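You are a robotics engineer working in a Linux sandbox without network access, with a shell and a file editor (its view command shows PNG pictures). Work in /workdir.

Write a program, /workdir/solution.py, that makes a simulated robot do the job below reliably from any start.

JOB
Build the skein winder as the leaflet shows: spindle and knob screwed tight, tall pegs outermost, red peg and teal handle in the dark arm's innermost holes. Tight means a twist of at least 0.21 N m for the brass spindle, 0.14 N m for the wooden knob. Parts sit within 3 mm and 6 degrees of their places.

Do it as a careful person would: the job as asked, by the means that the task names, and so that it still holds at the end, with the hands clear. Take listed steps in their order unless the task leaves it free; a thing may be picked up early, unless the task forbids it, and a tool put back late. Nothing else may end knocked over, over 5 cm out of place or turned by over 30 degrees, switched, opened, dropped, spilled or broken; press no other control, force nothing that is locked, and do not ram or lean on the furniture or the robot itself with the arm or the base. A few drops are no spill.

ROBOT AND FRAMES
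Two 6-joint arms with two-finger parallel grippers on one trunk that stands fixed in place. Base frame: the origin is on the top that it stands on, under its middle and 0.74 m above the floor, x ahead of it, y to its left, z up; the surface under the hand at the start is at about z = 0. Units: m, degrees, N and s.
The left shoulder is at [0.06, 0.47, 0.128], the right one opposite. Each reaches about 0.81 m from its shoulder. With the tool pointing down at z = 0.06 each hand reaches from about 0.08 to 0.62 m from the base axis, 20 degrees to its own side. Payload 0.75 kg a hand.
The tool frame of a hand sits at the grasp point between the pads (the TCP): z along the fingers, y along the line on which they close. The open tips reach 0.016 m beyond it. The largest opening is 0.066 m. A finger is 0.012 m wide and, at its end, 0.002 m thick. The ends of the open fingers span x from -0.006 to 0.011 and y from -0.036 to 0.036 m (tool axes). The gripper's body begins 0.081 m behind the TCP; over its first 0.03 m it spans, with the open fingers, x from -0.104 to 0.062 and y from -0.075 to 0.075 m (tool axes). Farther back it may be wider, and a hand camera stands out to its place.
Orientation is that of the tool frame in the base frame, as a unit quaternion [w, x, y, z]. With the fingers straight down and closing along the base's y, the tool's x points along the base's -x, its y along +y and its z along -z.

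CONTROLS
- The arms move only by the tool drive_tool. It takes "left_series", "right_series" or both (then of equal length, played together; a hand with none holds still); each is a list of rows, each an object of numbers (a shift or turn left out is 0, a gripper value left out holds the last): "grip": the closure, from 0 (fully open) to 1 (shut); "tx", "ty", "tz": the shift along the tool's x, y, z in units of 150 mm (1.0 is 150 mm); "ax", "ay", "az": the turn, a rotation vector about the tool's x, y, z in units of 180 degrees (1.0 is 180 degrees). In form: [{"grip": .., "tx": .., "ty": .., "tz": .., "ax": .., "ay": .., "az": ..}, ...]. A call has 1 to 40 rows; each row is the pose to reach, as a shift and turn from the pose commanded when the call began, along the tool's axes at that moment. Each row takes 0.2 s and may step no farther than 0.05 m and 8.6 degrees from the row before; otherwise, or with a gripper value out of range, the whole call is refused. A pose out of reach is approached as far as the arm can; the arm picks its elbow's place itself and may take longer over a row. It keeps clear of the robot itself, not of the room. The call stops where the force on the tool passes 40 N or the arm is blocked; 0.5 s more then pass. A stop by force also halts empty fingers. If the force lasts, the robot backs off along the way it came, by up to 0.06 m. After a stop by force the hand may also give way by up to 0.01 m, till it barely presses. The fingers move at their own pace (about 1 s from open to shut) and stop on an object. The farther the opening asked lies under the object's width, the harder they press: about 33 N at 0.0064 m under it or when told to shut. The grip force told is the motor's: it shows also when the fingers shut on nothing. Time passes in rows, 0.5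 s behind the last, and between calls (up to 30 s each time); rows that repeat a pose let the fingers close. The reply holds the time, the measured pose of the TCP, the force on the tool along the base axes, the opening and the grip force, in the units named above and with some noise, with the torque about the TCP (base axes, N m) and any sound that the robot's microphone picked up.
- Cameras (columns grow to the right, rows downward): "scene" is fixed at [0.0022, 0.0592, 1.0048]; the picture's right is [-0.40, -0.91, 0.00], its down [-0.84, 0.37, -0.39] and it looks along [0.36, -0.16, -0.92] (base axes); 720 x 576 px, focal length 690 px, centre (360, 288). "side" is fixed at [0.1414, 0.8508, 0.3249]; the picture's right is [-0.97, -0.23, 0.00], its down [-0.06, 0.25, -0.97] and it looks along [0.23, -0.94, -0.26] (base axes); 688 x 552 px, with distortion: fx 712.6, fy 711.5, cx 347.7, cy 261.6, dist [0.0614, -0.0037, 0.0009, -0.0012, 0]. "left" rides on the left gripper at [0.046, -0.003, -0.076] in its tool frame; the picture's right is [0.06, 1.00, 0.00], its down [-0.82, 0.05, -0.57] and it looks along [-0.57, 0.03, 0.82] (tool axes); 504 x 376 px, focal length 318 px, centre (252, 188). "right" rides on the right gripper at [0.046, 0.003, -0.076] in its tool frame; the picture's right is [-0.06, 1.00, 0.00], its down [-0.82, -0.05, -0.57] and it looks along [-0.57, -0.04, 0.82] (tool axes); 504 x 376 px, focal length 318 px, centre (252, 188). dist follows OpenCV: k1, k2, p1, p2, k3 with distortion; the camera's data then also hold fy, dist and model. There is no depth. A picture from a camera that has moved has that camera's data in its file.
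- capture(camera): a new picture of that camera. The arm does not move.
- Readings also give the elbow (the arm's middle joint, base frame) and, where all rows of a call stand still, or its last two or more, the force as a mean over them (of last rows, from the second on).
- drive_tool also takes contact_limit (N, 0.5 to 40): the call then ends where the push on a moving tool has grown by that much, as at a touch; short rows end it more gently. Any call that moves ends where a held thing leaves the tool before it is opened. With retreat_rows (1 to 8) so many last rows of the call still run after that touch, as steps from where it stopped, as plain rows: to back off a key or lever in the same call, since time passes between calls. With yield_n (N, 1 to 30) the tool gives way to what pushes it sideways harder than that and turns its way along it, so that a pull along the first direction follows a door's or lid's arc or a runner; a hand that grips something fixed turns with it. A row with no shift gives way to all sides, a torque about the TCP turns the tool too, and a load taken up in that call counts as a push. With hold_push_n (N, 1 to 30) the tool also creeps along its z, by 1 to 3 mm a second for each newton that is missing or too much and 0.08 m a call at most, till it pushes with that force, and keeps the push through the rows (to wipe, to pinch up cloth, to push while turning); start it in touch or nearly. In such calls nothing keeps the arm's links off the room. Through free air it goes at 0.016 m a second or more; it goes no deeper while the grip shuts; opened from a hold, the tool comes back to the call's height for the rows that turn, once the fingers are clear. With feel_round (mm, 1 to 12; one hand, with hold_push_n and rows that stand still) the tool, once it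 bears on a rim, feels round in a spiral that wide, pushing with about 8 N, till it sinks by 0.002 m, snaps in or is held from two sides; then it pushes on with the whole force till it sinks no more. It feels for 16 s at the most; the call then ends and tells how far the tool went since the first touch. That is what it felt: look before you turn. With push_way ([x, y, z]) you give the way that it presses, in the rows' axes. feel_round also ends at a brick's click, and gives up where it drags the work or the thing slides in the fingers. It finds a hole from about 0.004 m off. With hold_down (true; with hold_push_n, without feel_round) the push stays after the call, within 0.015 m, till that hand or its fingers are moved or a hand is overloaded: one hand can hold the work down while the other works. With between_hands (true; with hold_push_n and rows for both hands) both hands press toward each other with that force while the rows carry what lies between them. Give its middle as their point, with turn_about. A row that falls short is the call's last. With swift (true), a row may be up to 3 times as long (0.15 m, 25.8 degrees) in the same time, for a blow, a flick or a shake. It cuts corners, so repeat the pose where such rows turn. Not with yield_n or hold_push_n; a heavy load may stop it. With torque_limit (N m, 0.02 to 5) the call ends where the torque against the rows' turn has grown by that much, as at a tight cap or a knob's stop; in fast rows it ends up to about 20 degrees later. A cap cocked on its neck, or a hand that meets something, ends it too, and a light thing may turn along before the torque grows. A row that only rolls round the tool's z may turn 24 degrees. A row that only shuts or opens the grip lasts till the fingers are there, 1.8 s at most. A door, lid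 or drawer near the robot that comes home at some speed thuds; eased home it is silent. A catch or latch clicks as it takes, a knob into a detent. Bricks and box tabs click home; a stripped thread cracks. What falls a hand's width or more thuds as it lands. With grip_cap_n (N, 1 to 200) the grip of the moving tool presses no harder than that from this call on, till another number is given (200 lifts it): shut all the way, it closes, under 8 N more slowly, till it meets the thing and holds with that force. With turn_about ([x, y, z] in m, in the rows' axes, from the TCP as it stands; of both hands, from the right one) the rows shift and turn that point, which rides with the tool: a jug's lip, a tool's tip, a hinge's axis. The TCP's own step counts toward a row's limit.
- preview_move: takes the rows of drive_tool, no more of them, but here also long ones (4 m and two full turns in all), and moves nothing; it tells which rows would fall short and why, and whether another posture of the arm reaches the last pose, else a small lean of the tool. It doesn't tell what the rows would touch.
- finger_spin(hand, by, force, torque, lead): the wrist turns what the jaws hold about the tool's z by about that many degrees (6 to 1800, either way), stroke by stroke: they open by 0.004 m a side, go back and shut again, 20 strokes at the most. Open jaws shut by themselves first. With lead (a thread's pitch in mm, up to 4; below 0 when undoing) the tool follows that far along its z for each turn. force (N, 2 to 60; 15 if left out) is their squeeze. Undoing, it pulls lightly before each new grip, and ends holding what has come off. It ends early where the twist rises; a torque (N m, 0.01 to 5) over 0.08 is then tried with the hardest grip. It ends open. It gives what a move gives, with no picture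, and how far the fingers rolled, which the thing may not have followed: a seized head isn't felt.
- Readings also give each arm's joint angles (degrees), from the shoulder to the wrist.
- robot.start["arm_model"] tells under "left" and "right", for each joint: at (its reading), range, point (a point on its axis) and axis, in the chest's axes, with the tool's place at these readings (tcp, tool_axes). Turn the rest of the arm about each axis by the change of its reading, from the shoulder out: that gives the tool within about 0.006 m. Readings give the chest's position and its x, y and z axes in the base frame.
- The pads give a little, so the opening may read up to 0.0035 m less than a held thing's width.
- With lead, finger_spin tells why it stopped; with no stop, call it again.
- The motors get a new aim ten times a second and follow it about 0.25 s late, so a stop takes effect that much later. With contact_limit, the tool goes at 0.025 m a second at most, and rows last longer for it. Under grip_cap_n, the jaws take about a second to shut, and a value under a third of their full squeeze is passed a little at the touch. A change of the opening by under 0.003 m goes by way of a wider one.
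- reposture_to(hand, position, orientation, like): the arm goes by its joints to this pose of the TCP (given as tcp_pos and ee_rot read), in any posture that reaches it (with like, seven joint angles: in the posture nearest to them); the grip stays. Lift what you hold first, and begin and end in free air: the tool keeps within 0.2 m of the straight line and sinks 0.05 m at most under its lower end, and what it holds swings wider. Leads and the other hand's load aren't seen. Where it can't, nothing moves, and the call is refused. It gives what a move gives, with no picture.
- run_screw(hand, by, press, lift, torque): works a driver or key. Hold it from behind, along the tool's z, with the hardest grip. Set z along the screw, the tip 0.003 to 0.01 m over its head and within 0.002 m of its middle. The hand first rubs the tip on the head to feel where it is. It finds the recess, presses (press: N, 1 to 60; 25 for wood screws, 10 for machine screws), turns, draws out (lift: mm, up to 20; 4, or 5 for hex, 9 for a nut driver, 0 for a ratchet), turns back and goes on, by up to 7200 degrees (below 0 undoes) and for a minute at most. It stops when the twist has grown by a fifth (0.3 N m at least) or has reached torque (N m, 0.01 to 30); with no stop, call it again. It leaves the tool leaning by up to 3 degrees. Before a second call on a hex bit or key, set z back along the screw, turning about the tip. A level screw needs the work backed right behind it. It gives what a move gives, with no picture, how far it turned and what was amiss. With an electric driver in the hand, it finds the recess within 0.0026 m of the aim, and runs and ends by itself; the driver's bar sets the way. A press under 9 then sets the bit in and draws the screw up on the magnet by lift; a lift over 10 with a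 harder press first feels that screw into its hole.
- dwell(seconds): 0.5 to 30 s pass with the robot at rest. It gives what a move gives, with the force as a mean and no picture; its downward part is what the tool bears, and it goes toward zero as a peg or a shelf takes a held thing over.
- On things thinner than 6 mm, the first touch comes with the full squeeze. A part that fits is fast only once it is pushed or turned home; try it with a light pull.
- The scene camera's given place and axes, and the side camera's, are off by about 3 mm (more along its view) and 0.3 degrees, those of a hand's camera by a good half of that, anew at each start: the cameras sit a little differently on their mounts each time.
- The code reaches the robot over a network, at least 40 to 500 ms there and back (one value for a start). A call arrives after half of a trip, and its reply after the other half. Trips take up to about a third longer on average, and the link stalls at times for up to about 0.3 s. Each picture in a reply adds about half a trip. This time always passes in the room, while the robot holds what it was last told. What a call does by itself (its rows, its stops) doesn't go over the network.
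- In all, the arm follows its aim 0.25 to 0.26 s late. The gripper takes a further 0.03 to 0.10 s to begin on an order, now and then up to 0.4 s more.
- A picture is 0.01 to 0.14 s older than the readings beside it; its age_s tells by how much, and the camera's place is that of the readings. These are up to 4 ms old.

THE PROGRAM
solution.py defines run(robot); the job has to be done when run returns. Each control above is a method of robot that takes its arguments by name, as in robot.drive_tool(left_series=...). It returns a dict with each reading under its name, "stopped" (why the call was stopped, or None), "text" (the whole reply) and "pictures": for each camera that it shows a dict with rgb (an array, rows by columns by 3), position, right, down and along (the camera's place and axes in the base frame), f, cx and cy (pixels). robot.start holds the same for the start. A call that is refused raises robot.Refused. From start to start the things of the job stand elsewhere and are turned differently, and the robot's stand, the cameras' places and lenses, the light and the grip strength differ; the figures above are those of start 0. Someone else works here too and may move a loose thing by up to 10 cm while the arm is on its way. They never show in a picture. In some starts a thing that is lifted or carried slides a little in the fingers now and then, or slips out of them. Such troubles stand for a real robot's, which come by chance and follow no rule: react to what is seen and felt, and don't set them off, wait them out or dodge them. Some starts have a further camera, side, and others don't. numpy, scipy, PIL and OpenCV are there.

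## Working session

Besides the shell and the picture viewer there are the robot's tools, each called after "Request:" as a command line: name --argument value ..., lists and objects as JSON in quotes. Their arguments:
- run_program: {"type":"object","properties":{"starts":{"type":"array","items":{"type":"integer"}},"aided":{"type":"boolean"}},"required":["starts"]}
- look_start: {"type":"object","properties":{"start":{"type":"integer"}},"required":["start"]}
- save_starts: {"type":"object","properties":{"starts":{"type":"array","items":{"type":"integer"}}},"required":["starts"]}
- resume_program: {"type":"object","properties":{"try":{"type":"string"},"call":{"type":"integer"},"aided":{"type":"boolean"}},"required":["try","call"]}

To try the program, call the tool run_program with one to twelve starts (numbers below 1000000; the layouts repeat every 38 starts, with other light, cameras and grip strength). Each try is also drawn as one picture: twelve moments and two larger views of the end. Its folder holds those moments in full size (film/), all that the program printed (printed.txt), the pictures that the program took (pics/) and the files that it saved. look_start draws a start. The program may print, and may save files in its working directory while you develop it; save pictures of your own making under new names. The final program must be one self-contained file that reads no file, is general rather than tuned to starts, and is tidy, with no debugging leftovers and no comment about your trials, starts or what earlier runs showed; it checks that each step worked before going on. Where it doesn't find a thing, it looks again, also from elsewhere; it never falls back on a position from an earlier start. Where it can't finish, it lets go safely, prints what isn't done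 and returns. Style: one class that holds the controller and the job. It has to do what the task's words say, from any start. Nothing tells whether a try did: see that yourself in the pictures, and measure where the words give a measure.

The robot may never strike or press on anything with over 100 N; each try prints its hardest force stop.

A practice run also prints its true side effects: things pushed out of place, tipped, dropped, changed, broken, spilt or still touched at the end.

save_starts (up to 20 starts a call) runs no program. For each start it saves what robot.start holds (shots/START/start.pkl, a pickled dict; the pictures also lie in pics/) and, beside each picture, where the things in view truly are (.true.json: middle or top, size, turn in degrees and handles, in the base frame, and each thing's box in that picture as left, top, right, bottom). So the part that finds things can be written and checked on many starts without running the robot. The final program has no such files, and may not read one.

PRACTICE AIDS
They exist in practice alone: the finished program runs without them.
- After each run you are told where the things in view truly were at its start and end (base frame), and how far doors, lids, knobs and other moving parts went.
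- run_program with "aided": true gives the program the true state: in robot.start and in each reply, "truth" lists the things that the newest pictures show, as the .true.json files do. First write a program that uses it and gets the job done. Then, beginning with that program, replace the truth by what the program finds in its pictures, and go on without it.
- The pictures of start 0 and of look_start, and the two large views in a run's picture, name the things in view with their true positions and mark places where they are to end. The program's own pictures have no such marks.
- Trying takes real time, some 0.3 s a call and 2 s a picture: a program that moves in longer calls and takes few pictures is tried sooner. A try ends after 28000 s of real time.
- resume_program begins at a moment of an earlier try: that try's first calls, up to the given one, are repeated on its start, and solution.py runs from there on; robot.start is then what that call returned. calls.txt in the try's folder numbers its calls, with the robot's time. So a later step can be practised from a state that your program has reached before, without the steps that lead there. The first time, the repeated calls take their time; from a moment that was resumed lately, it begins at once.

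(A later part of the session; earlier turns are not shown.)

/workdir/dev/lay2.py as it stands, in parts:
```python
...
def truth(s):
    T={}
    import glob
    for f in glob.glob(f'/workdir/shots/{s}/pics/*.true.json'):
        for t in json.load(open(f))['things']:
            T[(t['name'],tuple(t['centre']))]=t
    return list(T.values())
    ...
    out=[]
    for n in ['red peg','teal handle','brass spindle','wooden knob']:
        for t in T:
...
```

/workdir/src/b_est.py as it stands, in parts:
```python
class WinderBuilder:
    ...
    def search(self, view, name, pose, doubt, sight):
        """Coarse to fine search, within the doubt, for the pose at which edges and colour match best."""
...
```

```bash
cd /workdir/dev; C=520 ./pg 040_start14 040_start22 | cut -c1-420; ./sm 040_start27 | cut -c1-700 | head -30
```

```text
== 040_start14

991 PART T1 r 12 z61 c0.8 |H 1.0 0.1 z21.3 P-4|1045 S -1.0 -0.7 z1.0|L -0.2 0.1 z0.5|R 0.1 0.1 z0.0|CALM 1 0|
1051 PART T2 r 24 z36 c2.1 |1072 steady l pale -112 c4.8 gap90 lean60 |1081 pressed z55.8 P7.8 |H 0.9 0.4 z18.0 P-6|1115 S 0.4 0.5 z2.0|L 0.2 0.1 z2.5|R 0.3 -0.2 z0.4|stir 0.011 |CALM 1 1|
1129 PART T3 r 0 z100 c0.0 |1157 steady l dark 75 c3.4 gap84 lean25 |1167 pressed z58.0 P7.3 |H -0.7 0.3 z18.3 P-7|1195 S 0.4 1.3 z1.7|L 0.5 0.5 z1.8|R -0.1 0.1 z2.0|stir 0.012 |CALM 1 0|
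1211 PART T4 r 0 z100 c0.1 |1230 steady l pale -75 c3.2 gap90 lean45 |1237 pressed z58.6 P8.1 |H -0.9 -0.4 z19.7 P-6|1259 S 1.0 -1.3 z0.6|L 2.1 0.1 z1.3|R -0.0 0.1 z1.5|stir 0.012 |CALM 1 0|
1279 PART red peg r 12 z49 c0.6 |1296 steady l dark -112 c6.3 gap83 lean60 |1296 way -15 |1304 pressed z56.8 P6.5 |H 0.7 -0.3 z18.6|1326 S -0.5 0.7 z-1.2|L -0.1 0.8 z0.6|R 0.1 0.3 z-0.4|stir 0.011 |CALM 1 0|1340 way -13 |
1345 PART handle r 0 z57 c1.0 |1357 steady l pale -112 c5.5 gap84 lean60 |1365 pressed z54.5 P8.0 |H 0.1 0.3 z20.4 P-5|1408 S -1.1 -0.7 z0.4|L -1.1 -0.3 z0.4|R -0.8 0.2 z2.7|stir 0.014 |CALM 1 89|
1433 PART T1 r 60 z32 c6.9 REST|1437 SB the T1 is not where it was |
1445 PART T1 r -48 z58 c4.7 REST|1447 SB the T1 is not where it was |
1454 PART T1 r 48 z34 c5.8 REST|1458 SB the T1 is not where it was |
1466 PART T1 r -48 z98 c4.7 REST|1468 SB the T1 is not where it was |
1475 PART T1 r -96 z51 c4.8 REST|1477 SB the T1 is not where it was |
1484 PART T1 r 48 z34 c5.9 REST|1487 SB the T1 is not where it was |
1495 PART T1 r -48 z34 c6.3 REST|1498 SB the T1 is not where it was |
1505 PART T1 r -48 z34 c6.3 REST|1508 SB the T1 is not where it was |
== 040_start22

935 PART T1 r 12 z61 c0.7 |H 0.5 -0.2 z20.9|964 S -0.9 3.5 z1.0|L 3.0 0.3 z4.0|R 0.8 -0.3 z2.6|CALM 1 0|
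970 PART T2 r 12 z61 c1.1 |993 steady l dark -112 c4.8 gap61 lean25 |1004 pressed z54.5 P9.4 |H 0.4 0.6 z18.2|1034 S 0.1 -2.2 z9.8 P6|L -0.9 -0.3 z10.1|H -1.5 -0.6 z21.2 P-4|1075 S 0.9 1.0 z1.2|L 0.2 0.7 z0.7|R 0.3 -0.9 z3.4|stir 0.015 |CALM 1 0|
1090 PART T3 r 0 z100 c0.1 |1114 steady l dark 75 c3.8 gap70 lean25 |1123 pressed z57.1 P9.3 |H -0.7 -1.1 z20.1|1152 S 1.4 2.2 z1.8|L 0.7 0.8 z2.5|R -0.0 0.2 z2.4|stir 0.014 |CALM 1 0|
1168 PART T4 r 0 z100 c0.0 |1186 steady l pale -75 c3.6 gap82 lean25 |1196 pressed z57.0 P10.0 |H -0.7 1.0 z19.2 P-7|1226 S 0.5 -0.3 z1.4|L -0.3 -0.3 z1.4|R 0.8 0.2 z2.6|stir 0.017 |CALM 1 0|
1247 PART red peg r 0 z49 c0.9 |1260 steady l pale -112 c9.1 gap36 lean60 |1270 pressed z53.9 P7.5 |H 0.1 2.1 z22.1|1295 S -0.3 -0.1 z9.9 P10|L -1.0 -0.1 z11.0|H 4.0 1.7 z20.1 P-7|1336 S -0.5 -0.1 z0.6|L -0.2 0.2 z0.3|R 0.2 0.4 z-0.2|stir 0.013 |CALM 1 0|
1355 PART handle r 0 z57 c0.0 |1368 steady l pale -112 c6.2 gap60 lean60 |1376 pressed z55.2 P7.5 |H -0.1 0.4 z17.6|1392 S -1.9 0.1 z0.8|L -1.4 0.0 z0.6|R -0.5 0.3 z2.1|stir 0.013 |CALM 1 89|
1423 PART T1 r -48 z98 c5.3 |1428 SB the T1 is not where it was |
1434 PART T1 l -48 z101 c4.0 REST|H -0.0 0.7 z8.2|1471 S 3.3 0.0 z0.7 P9|R 1.4 -0.2 z0.0|
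1480 PART T1 l 0 z100 c1.0 |1493 steady r dark -75 c5.1 gap90 lean60 |1498 pressed z58.8 P7.1 |H 1.6 2.0 z16.5 P-7|1528 S 1.9 0.4 z-0.2|L 0.2 0.4 z1.1|R -0.1 0.4 z1.4|stir 0.014 |CALM 1 74|
1546 PART T2 r -60 z96 c5.4 REST|1548 SB the T2 is not where it was |
1554 PART T2 r -60 z33 c6.5 |1557 SB the T2 is not where it was |1565 SB the T2 cannot be picked up |1572 SB the T2 cannot be picked up |1579 SB the T2 cannot be picked up |
1587 PART T2 r -60 z96 c5.4 REST|1589 SB the T2 is not where it was |
1595 PART T2 r -48 z98 c5.6 REST|1597 SB the T2 is not where it was |
1604 PART T2 r -48 z58 c5.7 |1606 SB the T2 is not where it was |
== /workdir/runs/040_start27/

34 PART red peg r 0 z49 g16 c-0.0 REST | 49 H 1.8 0.8 z7.0 r0 -0 -0 P-1 | 61 S -0.4 -0.6 z-1.1 r-0 1 -0 P11 | 66 released 1.4 -0.5 z0.0 r0 0 -0 P-9 | 
66 PART foot l 0 z18 g16 c0.2  | 87 H -0.1 1.3 z8.8 r-0 0 -0 P0 | 97 S -0.5 -0.4 z0.3 r-0 0 -0 P5 | 103 released -0.1 -1.8 z0.0 r0 0 -0 P-7 | 103 DONE foot t=236 | 
103 PART cross foot l 0 z19 g16 c2.3  | 128 H -0.1 -0.4 z32.9 r0 0 -0 P0 | 148 S 0.3 -1.5 z0.3 r-0 -1 -0 P6 | 150 L -0.5 -0.7 z3.2 r-1 1 -0 P2 | 159 S -1.0 -0.2 z3.2 r-0 1 0 P8 | 161 L 0.4 -0.1 z0.4 r-1 1 -0 P1 | 166 released -0.3 -0.1 z-1.2 r0 -1 -0 P-7 | 166 DONE cross foot t=329 | 
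173 PART spindle l -36 z38 g16 c5.5  | 200 H 0.0 2.5 z29.6 r0 -0 0 P8 | 201 S 0.5 3.0 z29.7 r0 -0 0 P8 | 204 L 0.3 3.3 z30.0 r1 1 0 P3 | 207 H 0.8 3.0 z29.8 r1 -0 0 P6 | 216 S 0.4 1.7 z29.9 r1 -1 0 P9 | 221 L 2.8 -0.1 z14.5 r-1 -0 -0 P-0 | 226 H 2.5 1.0 z26.6 r0 0 -0 P-6 | 287 S -0.2 -0.1 z11.3 r-1 -1 0 P8 | 290 L 3.3 0.2 z11.1 r-0 -1 0 P2 | 301 S 1.0 -0.3 z11.4 r-0 -1 0 P8 | 305 L 2.3 0.3 z11.1 r-0 -2 1 P2 | 313 S -1.5 0.9 z11.0 r1 -2 -0 P10 | 316 L -0.6 0.8 z8.6 r1 -3 -0 P3 | 323 released 0.2 0.1 z8.3 r-0 -3 0 P-6 | 364 R z12.6 P-4 | 381 R z12.2 P-3 | 402 R z11.1 P0 | 418 R z10.5 P1 | 436 R z9.7 P2 | 456 R z9.5 P0 | 475 R z9.2 P-1 | 496 R z12.1 P1 | 519 R z12.6 P-4 | 538 R z12.7 P1 | 560 R
```

```bash
cd /workdir/dev; C=330 ./pg 040_start2/ 040_start3 040_start5 040_start7 040_start8
```

```text
== 040_start2/

865 PART T1 r 24 z36 c2.0 |H -2.3 -1.9 z18.8|907 S -1.8 1.0 z1.6|L -0.1 0.2 z1.1|R 0.1 0.1 z-0.2|CALM 1 0|
913 PART T2 r 24 z36 c2.4 |936 steady l dark 112 c3.7 gap86 lean0 |946 pressed z53.2 P7.5 |951 SB the T2 has slipped in the fingers |stir 0.016 |
965 PART T2 r held c0.4 |966 steady l dark 112 c3.8 gap86 lean0 |977 pressed z53.2 P12.9 |H -1.3 -0.3 z16.6|998 S -0.7 0.9 z0.9|L 3.1 -1.7 z-0.2|1007 S -0.9 -0.4 z-1.4|L 3.3 -1.7 z-0.6|1016 S -0.4 -0.2 z0.8|L 3.6 -1.7 z0.6|1025 S 0.2 0.2 z-0.8|L 2.8 -1.1 z0.3|R 0.0 -0.0 z0.6|stir 0.023 |CALM 1 0|
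1041 PART T3 r 0 z100 c0.4 |1058 steady l pale -75 c3.2 gap90 lean60 |1066 pressed z58.6 P9.0 |H 0.2 0.0 z17.9 P-7|1094 S -0.0 -0.7 z1.7|L -0.2 -0.7 z1.7|R 0.1 0.3 z2.2|stir 0.011 |CALM 1 0|
1109 PART T4 r 0 z100 c-0.0 |1133 steady l pale -75 c3.2 gap90 lean60 |1139 pressed z58.7 P7.4 |H 1.4 -3.2 z22.3|1175 S -0.9 -0.1 z1.5|L -0.5 0.2 z0.8|R -0.1 -0.3 z0.6|stir 0.014 |CALM 1 11|
1194 PART red peg r 12 z49 c0.4 |1209 steady l pale -112 c6.4 gap63 lean60 |1217 pressed z54.1 P9.7 |H 0.7 3.0 z15.5 P-6|1266 S -1.4 -0.2 z1.3|L 0.0 -0.1 z1.7|R 0.0 0.1 z-0.7|stir 0.010 |CALM 1 0|
1287 PART handle r 0 z57 c0.1 |1301 steady l dark -112 c4.8 gap89 lean60 |1310 pressed z55.1 P9.8 |H -0.2 -0.9 z20.5 P-5|1350 S 0.4 1.5 z1.9|L -0.1 0.5 z1.1|R -0.7 -0.2 z1.7|stir 0.010 |CALM 1 0|
== 040_start3

927 PART T1 r 24 z36 c2.3 |H 0.6 0.7 z19.5 P-5|992 S -0.7 1.0 z1.3|L 0.7 0.4 z-0.4|R 0.0 0.0 z-0.4|CALM 1 0|
998 PART T2 r 0 z100 c0.0 |1013 steady l dark 75 c1.8 gap87 lean25 |1022 pressed z57.1 P7.5 |H -0.5 1.3 z16.9 P-7|1055 S -1.2 -0.9 z1.5|L -0.6 -0.5 z1.6|R 0.2 0.4 z1.4|stir 0.012 |CALM 1 1|
1070 PART T3 r 36 z35 c3.2 |1091 steady l pale 75 c4.1 gap87 lean60 |1098 pressed z58.8 P8.0 |H -0.5 -0.5 z12.8|1118 S -0.1 0.5 z-0.7|L 0.1 0.1 z-0.1|R 0.0 -0.1 z0.4|stir 0.012 |CALM 1 8|
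1134 PART T4 r 0 z100 c0.1 |1151 steady l pale 75 c3.1 gap90 lean60 |1157 pressed z58.3 P8.4 |H 0.6 -1.4 z15.7 P-7|1205 S 0.7 0.3 z0.5|L 0.7 0.5 z0.6|R 0.1 -0.0 z0.9|stir 0.009 |CALM 1 0|
1225 PART red peg r 0 z49 c0.1 |1240 steady l dark 112 c5.5 gap90 lean60 |1251 pressed z55.9 P9.3 |H 1.2 -2.4 z19.9 P-4|1292 S 0.1 0.4 z1.8|L 9.0 2.5 z1.2|1301 S -2.7 -0.5 z0.0 P4|L -0.0 -0.4 z0.3|R -0.0 -0.1 z0.2|stir 0.032 |CALM 1 1|
1322 PART handle l 12 z57 c0.8 |1336 steady r dark -112 c5.5 gap90 lean60 |1344 pressed z52.9 P8.2 |H 1.2 1.2 z15.2 P-7|1388 S -0.4 -1.1 z9.4 P7|L -3.0 -2.5 z11.4|H 0.1 -0.1 z24.4|1430 S -0.1 0.3 z10.1 P7|L -2.2 -2.0 z11.8|H -0.1 -1.2 z15.0 P-7|1462 S 0.6 1.6 z-0.4|L -0.4 1.3 z0.2|R -0.4 0.4 z1.2|stir 0.029 |CALM 1 10|
== 040_start5

853 PART T1 r 12 z61 c0.9 |H -1.6 0.9 z21.1|915 S -1.5 1.2 z1.1|L -0.1 0.4 z1.0|R 0.6 0.4 z1.3|CALM 1 0|
921 PART T2 r 24 z36 c2.2 |938 steady l dark -75 c3.5 gap89 lean60 |947 pressed z58.7 P7.5 |H -0.6 0.7 z17.0 P-6|999 S 2.2 0.9 z1.9|L -0.3 0.3 z0.1|R 0.0 -0.1 z-0.4|stir 0.014 |CALM 1 0|
1016 PART T3 r 0 z100 c0.0 |1032 steady l dark 75 c3.4 gap90 lean45 |1042 pressed z57.1 P7.9 |H 0.9 0.4 z19.4 P-7|1073 S -1.5 -1.0 z1.8|L -0.5 -0.1 z2.1|R -0.2 -0.0 z2.1|stir 0.018 |CALM 1 0|
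1088 PART T4 r 0 z100 c0.1 |1112 steady l pale 75 c3.0 gap90 lean60 |1121 pressed z58.9 P9.3 |H -0.8 -0.4 z17.4 P-7|1166 S 0.3 -0.0 z0.7|L 4.8 -0.2 z1.0|1173 S -0.3 0.2 z1.5|L 10.3 0.5 z1.9|1179 S -0.4 0.1 z1.5|L 2.3 0.5 z2.3|1191 S -5.0 1.4 z2.2 P5|L 1.8 0.3 z4.6|1205 S -2.6 -0.2 z-0.9 P6|L 0.3 -0.0 z5.8|H 1.5 0.2 z19.8 P-7|125
1272 PART red peg r 36 z48 c5.4 REST|H 2.3 1.0 z7.6|1297 S -0.1 -0.2 z-0.3 P10|R -0.0 -0.6 z0.0|
1306 PART red peg r 12 z49 c0.3 |1322 steady l dark -112 c6.6 gap70 lean60 |1322 way -12 |1332 pressed z55.8 P8.5 |H 1.1 1.0 z15.8|1351 S -1.0 0.4 z-0.3|L -0.2 0.9 z-0.3|R 0.0 0.4 z-1.0|stir 0.018 |CALM 1 0|
1372 PART handle r 0 z57 c-0.0 |1393 steady l dark 112 c5.4 gap90 lean60 |1400 pressed z55.1 P10.2 |H -1.3 1.3 z19.5|1419 S 0.0 -0.9 z0.8|L -0.5 -0.3 z0.4|R -0.5 0.2 z1.5|stir 0.014 |CALM 1 0|
== 040_start7

948 PART T1 r 12 z61 c1.5 |H 1.8 1.8 z14.3 P-6|999 S -0.9 0.5 z0.9|L -0.3 -0.3 z2.8|R 1.4 -0.1 z2.2|CALM 1 0|
1005 PART T2 r 0 z100 c0.1 |1019 steady l dark 112 c1.9 gap90 lean25 |1029 pressed z54.4 P11.0 |H 0.3 0.8 z21.2|1051 S -0.2 -0.2 z1.3|L 0.1 -0.9 z1.1|R 0.3 0.2 z1.5|stir 0.011 |CALM 1 0|
1067 PART T3 r 12 z61 c1.2 |1084 steady l pale -75 c4.3 gap90 lean60 |1092 pressed z59.0 P7.8 |H 0.7 1.5 z14.7 P-7|1127 S 0.2 1.1 z0.4|L -0.1 1.2 z0.9|R -0.0 0.0 z1.0|stir 0.010 |CALM 1 89|
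1142 PART T4 r 0 z100 c-0.0 |1163 steady l dark 75 c3.2 gap89 lean60 |1171 pressed z58.5 P9.0 |H 1.2 -2.4 z22.0 P-5|1202 S -0.9 0.4 z-0.2|L -0.8 0.3 z0.4|R 0.7 -0.1 z0.6|stir 0.010 |CALM 1 89|
1222 PART red peg r 0 z49 c0.2 |1237 steady l dark 112 c5.4 gap90 lean60 |1247 pressed z55.2 P10.0 |H 1.2 -2.2 z21.2|1271 S 0.8 0.8 z0.7|L 0.1 0.5 z1.3|R 0.1 0.2 z0.1|stir 0.026 |CALM 1 89|
1294 PART handle r 24 z56 c2.6 |1312 steady l pale -112 c5.5 gap90 lean60 |1321 pressed z54.0 P9.7 |H -0.9 0.1 z20.1|1348 S 1.6 -0.3 z1.0|L 1.2 -0.1 z1.1|R 0.6 -0.1 z0.7|stir 0.009 |CALM 1 89|
1373 PART T1 r -96 z51 c4.9 REST|1375 SB the T1 is not where it was |
1382 PART T1 r -48 z58 c5.2 REST|1384 SB the T1 is not where it was |
1390 PART T1 l -84 z53 c2.7 REST|H -6.7 -0.2 z-2.1|1422 S 0.2 -0.3 z-0.2 P10|R 0.0 -0.6 z1.0|
1429 PART T1 l -48 z101 c3.8 REST|H -0.3 -0.7 z8.5|1462 S 2.0 0.1 z1.2 P5|R 1.2 0.3 z0.0|
1471 PART T1 l 0 z100 c-0.2 |1484 steady r pale 75 c3.3 gap90 lean60 |1491 pressed z57.9 P8.6 |H 0.7 0.5 z21.4 P-6|1523 S -1.8 -0.4 z0.6 P4|L -0.0 0.0 z1.2|R 0.1 0.1 z2.0|stir 0.010 |CALM 1 0|
== 040_start8

1453 PART T1 r 12 z61 c0.9 |H 1.5 -0.2 z16.3|1492 S -2.4 1.0 z1.6|L -0.4 -0.1 z4.8|1501 S -0.4 0.3 z1.7|L -0.4 0.1 z0.6|R 0.5 -0.1 z1.6|CALM 1 0|
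1507 PART T2 r 24 z36 c2.2 |1522 steady l dark 75 c3.9 gap89 lean60 |1531 pressed z58.6 P6.8 |H 0.9 -1.7 z22.0|1569 S -2.8 -0.2 z0.1|L -0.2 0.1 z-0.3|R 0.0 -0.1 z0.0|stir 0.013 |CALM 1 0|
1584 PART T3 r 0 z100 c0.0 |1604 steady l pale -75 c3.1 gap90 lean60 |1612 pressed z58.3 P7.4 |H 0.8 2.4 z20.7 P-7|1642 S -0.8 -0.5 z0.7|L -0.8 -1.0 z1.6|R -0.1 0.2 z2.4|stir 0.015 |CALM 1 0|
1657 PART T4 r 0 z100 c0.1 |1675 steady l pale -75 c3.2 gap90 lean60 |1683 pressed z58.5 P8.3 |H -2.1 1.1 z17.0 P-8|1712 S 0.4 -2.4 z0.6|L 1.9 0.3 z1.1|R 0.9 0.4 z0.9|stir 0.014 |CALM 1 0|1726 way -14 |
1729 PART red peg l 0 z49 c0.4 |1742 steady r dark 112 c5.9 gap89 lean60 |1742 way -14 |1744 STOP stopped in row 2 (right hand): the force on the to|1745 STOP stopped in row 2 (right hand): the force on the to|1747 STOP stopped in row 10 (right hand): the force on the t|1748 STOP stopped in row 3 (right hand): the force on the t
1798 PART handle r -36 z56 c5.3 |1805 STOP it is out of reach|1806 STOP it is out of reach|1807 STOP it is out of reach|1808 STOP it is out of reach|1809 STOP it is out of reach|1810 STOP it is out of reach|1811 STOP it is out of reach|1812 STOP it is out of reach|1813 STOP it is out of reach|1819 steady l dark -75 c4.7 gap86 le
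1978 PART T1 l -48 z101 c5.4 REST|1997 way -17 |H 0.4 0.4 z8.0|2014 S 2.3 -0.4 z-6.3|2020 SB the T1 is not where it was |
2026 PART T1 l -48 z101 c4.0 REST|2029 SB the T1 is not where it was |
2036 PART T1 l -48 z61 c3.9 REST|H -1.1 1.0 z8.8|2073 S 2.4 -1.3 z0.2 P11|R 1.5 -1.4 z0.0|
2082 PART T1 l 0 z100 c-0.1 |2099 steady r pale 75 c3.1 gap90 lean60 |2108 pressed z58.2 P9.2 |H 3.1 0.0 z21.2 P-7|2147 S -0.9 -0.4 z1.1|L -0.2 -0.2 z3.4|R -0.1 0.1 z2.2|stir 0.014 |CALM 1 0|
```

```bash
cd /workdir/runs; cat > /workdir/dev/fell.py <<'E'
import sys,re,ast
for r in sys.argv[1:]:
    print('==',r); last=None
    for l in open(f'/workdir/runs/{r}/truth.log'):
        m=re.search(r'tall peg:(\[.*?\])',l)
        if m:
            v=ast.literal_eval(m.group(1)); key=[(p[0]//6,p[1]//6,p[2]//5,p[4]>9) for p in v]
            bad=[p for p in v if p[4]>9]
            n=int(l.split()[0])
            if len(bad)!=(last or 0): print(n,bad)
            last=len(bad)
E
python3 /workdir/dev/fell.py 040_start7 040_start8 040_start14 040_start22 040_start0 | cut -c1-150 | head -70; grep -h MSG 040_start{7,8,14,22}/log.txt | cut -c1-100
```

```text
== 040_start7
1083 [(260, -449, 253, -16.0, 12)]
1090 [(125, -67, 101, -107.0, 10), (257, -443, 256, -16.0, 13)]
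1091 [(257, -443, 256, -16.0, 13)]
1092 [(257, -443, 256, -16.0, 13), (224, 111, 91, -56.0, 25)]
1094 [(224, 113, 90, -56.0, 27)]
1276 [(401, -11, 89, 46.0, 10), (234, 161, 8, -156.0, 89)]
1279 [(234, 161, 8, -156.0, 89)]
1448 []
== 040_start8
1521 [(265, -445, 282, -62.0, 23)]
1533 []
1743 [(192, 87, 100, -17.0, 12)]
1744 []
1745 [(191, 94, 101, 1.0, 15)]
1747 [(153, -80, 91, -64.0, 12), (191, 97, 101, -2.0, 19)]
1749 [(384, 28, 111, -20.0, 10), (152, -75, 91, -64.0, 12), (319, -151, 102, -126.0, 10), (196, 100, 102, -4.0, 19)]
1750 [(384, 26, 111, -21.0, 11), (152, -74, 91, -64.0, 12), (198, 101, 102, -5.0, 20)]
1793 [(207, 107, 103, -9.0, 21)]
1827 [(299, -163, 102, -52.0, 13), (237, 86, 8, 169.0, 89)]
1911 [(237, 86, 8, 169.0, 89)]
1916 [(295, -162, 100, -53.0, 10), (237, 86, 8, 169.0, 89)]
1917 [(237, 86, 8, 169.0, 89)]
2058 []
== 040_start14
1071 [(268, -441, 284, -62.0, 23)]
1083 []
1356 [(201, -113, 19, 137.0, 103)]
== 040_start22
992 [(250, -448, 260, -16.0, 11)]
1006 []
1356 [(105, 35, 102, -158.0, 10)]
1358 []
1361 [(97, -7, 102, 96.0, 13)]
1362 []
1364 [(162, 43, 18, 85.0, 74)]
1369 [(314, 115, 8, -89.0, 89), (162, 43, 18, 85.0, 74)]
1455 [(163, 43, 18, 85.0, 74)]
== 040_start0
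847 [(275, -448, 284, -63.0, 24)]
859 []
883 [(426, 43, 111, 12.0, 11)]
890 []
951 [(430, 56, 99, 11.0, 10)]
962 []
1060 [(407, 15, 160, -2.0, 23), (175, -89, 76, -67.0, 18), (356, -161, 106, 10.0, 21), (226, 84, 131, -37.0, 23)]
1062 [(170, -77, 84, -77.0, 25), (264, 94, 114, -37.0, 10)]
1063 [(172, -76, 85, -77.0, 23)]
1064 [(406, -101, 209, -42.0, 46), (183, -60, 46, -95.0, 58), (298, -207, 95, -26.0, 45), (445, 72, 8, -77.0, 89)]
```

```bash
cd /workdir/dev; ./sm 040_start27 320 | cut -c1-2600 | head -8; ./sm 040_start8 0 1453 | cut -c1-1500
```

```text
== /workdir/runs/040_start27/
323 released 0.2 0.1 z8.3 r-0 -3 0 P-6 | 364 R z12.6 P-4 | 381 R z12.2 P-3 | 402 R z11.1 P0 | 418 R z10.5 P1 | 436 R z9.7 P2 | 456 R z9.5 P0 | 475 R z9.2 P-1 | 496 R z12.1 P1 | 519 R z12.6 P-4 | 538 R z12.7 P1 | 560 R z13.1 P-1 | 580 R z13.1 P0 | 595 R z12.8 P0 | 616 R z12.9 P-4 | 619 released 0.5 0.0 z13.1 r0 -1 -0 P-6 | 619 SETBACK the spindle does not sit as it should  | 657 R z12.1 P2 | 675 R z12.8 P1 | 692 R z13.0 P3 | 707 R z13.0 P-4 | 729 R z12.9 P-1 | 750 R z13.1 P-1 | 770 R z12.9 P-0 | 786 R z12.9 P1 | 808 R z13.0 P1 | 827 R z13.0 P1 | 848 R z12.9 P0 | 867 R z12.9 P1 | 883 R z13.1 P-4 | 906 R z13.2 P-1 | 910 released 0.5 -0.1 z12.8 r-0 -1 -0 P-7 | 910 SETBACK the spindle does not sit as it should  | 947 R z12.5 P2 | 970 R z11.2 P-1 | 991 R z11.6 P-1 | 1012 R z12.4 P-5 | 1039 R z12.1 P-4 | 1063 R z12.3 P-2 | 1083 R z12.9 P4 | 1096 R z12.2 P1 | 1116 R z12.4 P-1 | 1136 R z12.7 P1 | 1154 R z12.6 P-3 | 1174 R z12.9 P1 | 1189 R z12.5 P2 | 1203 R z12.2 P-4 | 1206 released -0.5 -0.6 z10.3 r-1 0 0 P-6 | 1206 SETBACK the spindle does not sit as it should  | 1244 R z11.8 P2 | 1265 R z11.9 P0 | 1277 R z11.6 P-5 | 1293 R z11.8 P1 | 1311 R z12.5 P-0 | 1332 R z12.2 P-2 | 1352 R z11.9 P-4 | 1374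 R z11.7 P-2 | 1395 R z12.2 P1 | 1413 R z12.4 P-0 | 1433 R z13.0 P-4 | 1454 R z13.2 P2 | 1478 R z12.8 P-0 | 1495 R z12.6 P-1 | 1500 released -0.3 -0.0 z11.9 r-1 0 0 P-7 | 1500 SETBACK the spindle does not sit as it should  | 1549 R z12.3 P1 | 1571 R z12.5 P0 | 1589 R z12.7 P-4 | 1606 R z13.2 P3 | 1622 R z12.8 P2 | 1643 R z12.2 P-3 | 1659 R z12.8 P3 | 1672 R z13.0 P-3 | 1695 R z12.4 P-2 | 1722 R z12.9 P-3 | 1739 R z12.6 P-0 | 1762 R z11.9 P-2 | 1784 R z12.9 P-6 | 1804 R z11.9 P1 | 1809 released -0.8 -0.5 z10.7 r-1 1 0 P-6 | 1809 SETBACK the spindle does not sit as it should  | 1841 R z12.5 P-0 | 1860 R z13.0 P-1 | 1883 R z13.0 P1 | 1900 R z13.3 P0 | 1916 R z13.3 P-1 | 1932 R z12.4 P3 | 1953 R z12.8 P1 | 1976 R z13.2 P-3 | 1992 R z13.2 P2 | 2004 R z13.5 P2 | 2023 R z13.4 P-5 | 2045 R z13.2 P3 | 2061 R z13.4 P0 | 2086 R z13.4 P-3 | 2089 released 0.8 0.6 z12.7 r0 -0 -0 P-7 | 2089 SETBACK the spindle does not sit as it should  | 2129 R z13.1 P0 | 2145 R z12.6 P-0 | 2164 R z12.3 P0 | 2179 R z12.1 P2 | 2203 R z11.4 P-1 | 2224 R z11.3 P0 | 2244 R z11.0 P-0 | 2265 R z10.6 P-4 | 2285 R z12.0 P0 | 2301 R z12.3 P3 | 2320 R z12.8 P-4 | 2336 R z12.6 P1 | 2355 R z12.9 P2 | 2372 R z12.4 P1 | 2376 released -0.0 -0.9 z11.0 r-1 -0 0 P-6 | 2376 SETBACK the spindle does not sit as it should  | 2408 R z12.8 P0 | 2428 R z13.0 P1 | 2449 R z13.1 P-0 | 2469 R z13.1 P1 | 2484 R z13.0 P0 | 2502 R z
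== /workdir/runs/040_start8/

39 PART red peg l 0 z49 g16 c0.2 REST | 58 H 0.6 -1.1 z8.7 r0 0 -0 P-1 | 71 S 0.1 1.0 z-0.5 r1 0 -0 P7 | 75 released 0.4 0.8 z0.0 r0 0 -0 P-8 | 
75 PART foot r 0 z18 g16 c-0.1  | 94 H 2.1 -1.5 z9.9 r-0 0 -0 P-1 | 107 S -0.3 0.2 z0.0 r-1 1 0 P6 | 111 released -0.7 1.0 z0.0 r0 0 0 P-8 | 111 DONE foot t=215 | 
111 PART cross foot r 0 z19 g16 c0.9  | 127 H -0.6 0.4 z33.4 r-0 0 0 P-1 | 166 S -0.3 1.4 z0.3 r1 0 0 P8 | 170 L 0.2 0.0 z1.1 r1 1 -0 P2 | 175 released 0.5 0.1 z-0.6 r0 0 -0 P-8 | 175 DONE cross foot t=289 | 
182 PART spindle l 0 z40 g16 c-0.0  | 200 H 1.0 -0.9 z24.8 r-0 -0 -0 P0 | 219 S 0.8 0.4 z5.2 r1 0 -0 P7 | 222 L 0.2 -0.2 z5.4 r1 0 -1 P1 | 236 R z4.1 P2 | 250 R z3.1 P-3 | 270 R z2.2 P1 | 291 R z1.1 P-2 | 313 R z0.3 P0 | 329 R z0.4 P1 | 337 tight 0.24/2.5 0.30/3.0 0.37/3.6 0.35/3.7  | 344 released 0.1 0.4 z-2.1 r-1 0 0 P-7 | 344 DONE spindle t=550 | 
344 PART first washer r 0 z15 g16 c1.1  | 363 H 1.4 -1.1 z42.8 r-0 -0 -0 P-0 | 390 S -0.2 -0.3 z3.1 r-0 1 -0 P11 | 393 L -0.2 -0.4 z2.4 r1 -1 0 P2 | 398 released 0.1 -0.3 z0.6 r1 -1 0 P-8 | 398 DONE first washer t=624 | 
398 PART pale arm l 0 z18 g16 c-0.4  | 424 H 4.9 6.0 z41.0 r0 -1 -0 P-4 | 465 S 2.5 -0.6 z27.8 r0 1 0 P9 | 468 L 3.0 -0.6 z28.3 r0 1 1 P2 | 475 H 0.9 -0.3 z37.8 r-0 -0 0 P-7 | 500 S 0.1 0.1 z27.8 r0 1 0 P7 | 503 L 0.4 0.1 z28.4 r0 1 -0 P1 | 509 H 0.3 -0.9 z34.6 r-0 0 0 P-8 | 533 S -0.7 0.1 z28.1 r-0 1 1 P9 | 536 L -0.3 -0.3 z28.5 r-0 0 0 P-0 | 541 H 0.3 0.8 z35.5 r0 0 0 P-7 | 573 S 1.2 -0.2 z28.2 r0 1 -0 P9 | 577 L 1.0 -0.6 z28.6 r0 1 -0 P2 | 583 H 0.3 -2.2 z35.7 r-0 0 -0 P-6 | 606 S 0.0 -1.0 z28.4 r-1 1 0 P12 | 609 L -0.5 -0.6 z28.7 r-0 1 0 P2 | 615 H 0.9 0.4 z37.8 r0 0 -0 P-7 | 649 S 0.7 0.4 z28.3 r1 1 -0 P12 | 652 L 1.1 0.2 z28.7 r0 1 -0 P3 | 658 H 0.5 -1.7 z37.0 r-0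 -0 0 P-7 | 692 S -0.8 -0.3 z28.3 r-0 1 0 P11 | 696 L -0.9 -0.6 z28.7 r-0 1 0 P2 | 703 H 1.1 1.3 z34.4 r0 -0 -0 P-7 | 730 S -0.2 0.8 z28.3 r0 1 -0 P12 | 734 L 0.1 0.4 z28.6 r0 1 -0 P2 | 740 H 1.0 -0.7 z37.5 r-0 -0 0 P-8 | 772 S 1.8 1.2 z28.2 r-0 0 1 P10 | 775 L 2.0 1.2 z28.6 r-0 0 1 P1 | 781 H 1.6 1.5 z36.0 r0 -0 0 P-7 | 826 S 1.8 -1.1 z28.3 r0 0 -0 P11 | 829 L 2.1 -0.8 z28.7 r0 0 -0 P2 | 835 H 0.5 -1.2 z36.0 r0 -0 -0 P-7 | 873 S -1.0 -0.7 z28.3 r-0 1 -0 P12 | 876 L -0.8 -0.5 z28.8 r-0 1 -0 P3 | 882 H -0.4 0.2 z32.9 r-0 0 0 P-6 | 904 S -1.1 0.3 z28.3 r0 1 1 P13 | 907 L -1.1 0.0 z28.8 r0 1 0 P1 | 913 H 1.3 0.2 z40.5 r-0 -0 -0 P-7 | 948 S 2.9 0.8 z28.3 r-0 0 -0 P13 | 951 L 3.0 0.6 z28.8 r-0 0 -0 P3 | 958 H 1.1 0.1 z38.8 r0 -0 0 P-7 | 1000 S 0.9 -1.1 z28.4 r0 1 1 P12 | 1004 L 1.1 -1.4 z28.9 r0 1 0 P2 | 1004 SETBAC
1008 PART pale arm l held c0.3  | 1015 H 0.5 -0.2 z38.2 r0 -0 -0 P-7 | 1040 S -0.8 -0.8 z17.5 r0 1 -0 P9 | 1042 L 1.3 0.0 z18.0 r-0 2 -0 P3 | 1053 S 0.5 0.2 z-0.7 r-0 3 -0 P6 | 1055 L 1.0 -0.2 z-0.8 r-0 -0 -0 P3 | 1060 released 0.1 -0.0 z0.5 r1 -1 0 P-7 | 1060 DONE pale arm t=1310 | 
1060 PART dark arm l 0 z19 g16 c1.3  | 1087 H 0.0 0.8 z34.2 r2 1 -0 P-0 | 1121 S -0.7 0.4 z-0.9 r0 1 -1 P9 | 1125 L 0.1 0.2 z0.3 r-0 0 0 P0 | 1129 released -0.5 0.1 z-0.1 r-0 0 -0 P-7 | 1129 DONE dark arm t=1396 | 
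1129 PART second washer r 0 z15 g16 c1.1  | 1154 H 1.3 -0.2 z23.8 r0 -0 -0 P-0 | 1177 S 0.2 0.0 z1.0 r-1 1 -0 P11 | 1180 L 0.4 0.3 z1.0 r0 1 -0 P2 | 1185 released -0.3 -0.1 z-0.2 r0 -0 0 P-6 | 1185 DONE second washer t=1473 | 
1187 PART knob r 0 z18 g16 c0.4  | 1192 SETBACK the knob is not where it was  | 
1198 PART knob r -12 z19 g16 c2.4 REST | 1212 H 1.8 1.4 z6.5 r4 -7 -0 P-0 | 1218 S -0.9 -0.1 z-1.7 r3 -6 -0 P10 | 1225 released -2.1 -0.4 z0.0 r0 0 -0 P-10 | 
1227 PART knob r 0 z18 g16 c0.0  | 1244 H 0.6 -1.0 z22.6 r0 -1 -0 P-0 | 1273 S -1.2 -0.6 z7.4 r-0 1 -0 P8 | 1276 L -0.8 -0.2 z7.5 r0 1 -0 P2 | 1295 R z6.5 P-2 | 1317 R z6.1 P-4 | 1342 R z5.4 P-2 | 1360 R z4.6 P2 | 1381 R z3.8 P1 | 1402 R z3.1 P0 | 1416 R z2.2 P4 | 1430 R z1.8 P-0 | 1445 tight -0.05/0.4 -0.01/0.8 0.16/1.5 0.24/2.1 0.23/2.1 0.28/2.4 0.44/3.5  | 1453 released -0.1 0.2 z-0.1 r0 -0 0 P-7 | 1453 DONE knob t=1888 | 
1453 PART tall peg 1 r 12 z61 g16 c0.9  | 
```

```bash
cd /workdir/runs/040_start27; grep -o -E '^[0-9]+ |brass spindle:\[[^]]*\]' truth.log | paste -sd' ' | sed -E 's/([0-9]+  )+([0-9]+)  brass/\n\2 brass/g' | sed 's/brass spindle//' | cut -c1-45 | awk 'NR%2==0' | head -60 | paste -sd' ' | cut -c1-3000; grep -E 'LOOK' log.txt | awk '$1>=190 && $1<=420' | cut -c1-170; grep -E 'MSG' log.txt | head
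```

```text
83 :[(387, -58, 14, -35.0, 90)]  233 :[(235, -33, 53, 67.0, 176)] 234  brass s 297 :[(235, -30, 36, 67.0, 177)] 298  brass s 316 :[(240, -30, 36, 68.0, 176)] 317  brass s 754 :[(246, -17, 36, 39.0, 180)] 755  brass s 1064 :[(248, -14, 36, 49.0, 179)] 1065  brass 1293 :[(244, -8, 36, -158.0, 179)] 1295  bras 1527 :[(245, -11, 36, 85.0, 179)]  1790 :[(246, -10, 36, 150.0, 179)] 1791  bras 1900 :[(247, -7, 36, 36.0, 179)] 1903  brass  2189 :[(249, -5, 36, 12.0, 180)] 2203  brass  2337 :[(245, 0, 36, 74.0, 179)] 2338  brass s 2551 :[(248, 5, 36, 175.0, 180)] 2561  brass  2660 :[(248, 6, 36, 118.0, 180)]
193 LOOK left [-0.5 -0.1  0.2] spe:0.40/14/c6 crt:0.91/9/c10 bod:0.81/13/c8 fot:0.92/7/c6 ta1:0.82/3/c10
194 LOOK scene [-0.3  0.3 -0.3] dam:0.83/2/c10 pam:0.85/1/c10 bod:0.79/2/c10 crt:0.79/4/c10 fot:0.94/3/c10 ser:0.91/0/c10 ta1:0.64/1/c10 reg:0.75/2/c10 ta2:0.72/1/c10 ta4
198 LOOK left [ 0.4  0.2 -0.2] spe:0.56/43/c7 fot:0.74/3/c8 crt:0.85/1/c10 bod?:0.70/5/c4
200 LOOK left [-0.1 -0.2  0.1] spe:0.57/1/c7 fot:0.75/2/c9 crt:0.84/0/c10 bod?:0.66/6/c4
204 LOOK left [0.  0.1 0. ] spe:0.56/32/c6 fot:0.81/2/c9 crt:0.78/1/c10 bod?:0.63/5/c4
205 LOOK left [-0.1  0.1  0.1] spe:0.56/11/c6 fot:0.73/1/c9 crt:0.80/0/c9 bod?:0.61/10/c4
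207 LOOK left [ 0.  -0.  -0.1] spe:0.57/3/c6 fot:0.74/1/c9 crt:0.81/0/c9 bod?:0.52/6/c4
221 LOOK left [-0.1  0.1 -0.5] spe:0.52/3/c6 fot:0.64/1/c6 crt:0.78/347/c10 bod?:0.79/1/c4
224 LOOK left [0.2 0.2 0.1] spe:0.52/4/c6 fot:0.74/4/c9 crt:0.82/2/c9 bod?:0.69/2/c4
226 LOOK left [ 0.2  0.1 -0.2] spe:0.55/3/c6 fot:0.81/1/c9 crt:0.80/0/c9 bod?:0.62/5/c4
290 LOOK left [ 0.2  0.  -0.1] spe:0.46/9/c7 fot:0.70/4/c9 crt:0.79/2/c10 bod?:0.75/2/c4
305 LOOK left [-0.  -0.2 -0.3] spe:0.50/2/c7 fot:0.68/1/c9 crt:0.80/1/c9 bod?:0.86/2/c4
316 LOOK left [ 0.2  0.2 -0.3] spe:0.54/177/c6 fot:0.70/1/c8 crt:0.75/0/c9 bod?:0.88/1/c4
323 LOOK left [ 0.1 -0.1  0.1] crt:0.70/11/c8 fot:0.57/6/c10 spe:0.59/9/c7 bod:0.95/3/c10
328 LOOK right [0.4 0.7 1. ] pam:0.95/2/c9 crt:0.71/12/c9 spe:0.55/8/c7 fot:0.85/12/c9 dam:0.88/3/c10
331 LOOK right [0.3 0.1 0.1] crt:0.74/6/c10 pam:0.94/1/c8 spe:0.49/5/c8 fot:0.88/3/c9
353 LOOK right [0.4 0.3 0.4] spe:0.52/6/c8 fot:0.80/4/c6 crt:0.85/3/c10
377 LOOK right [0.6 0.1 0.2] spe!:0.44/11/c8 crt:0.87/0/c10 fot:0.81/3/c6
397 LOOK right [0.7 0.4 0.2] spe!:0.30/114/c8 fot:0.84/2/c6 crt:0.81/0/c10
413 LOOK right [0.7 0.1 0.3] spe!:0.29/58/c8 fot:0.80/0/c6 crt:0.87/4/c10
```

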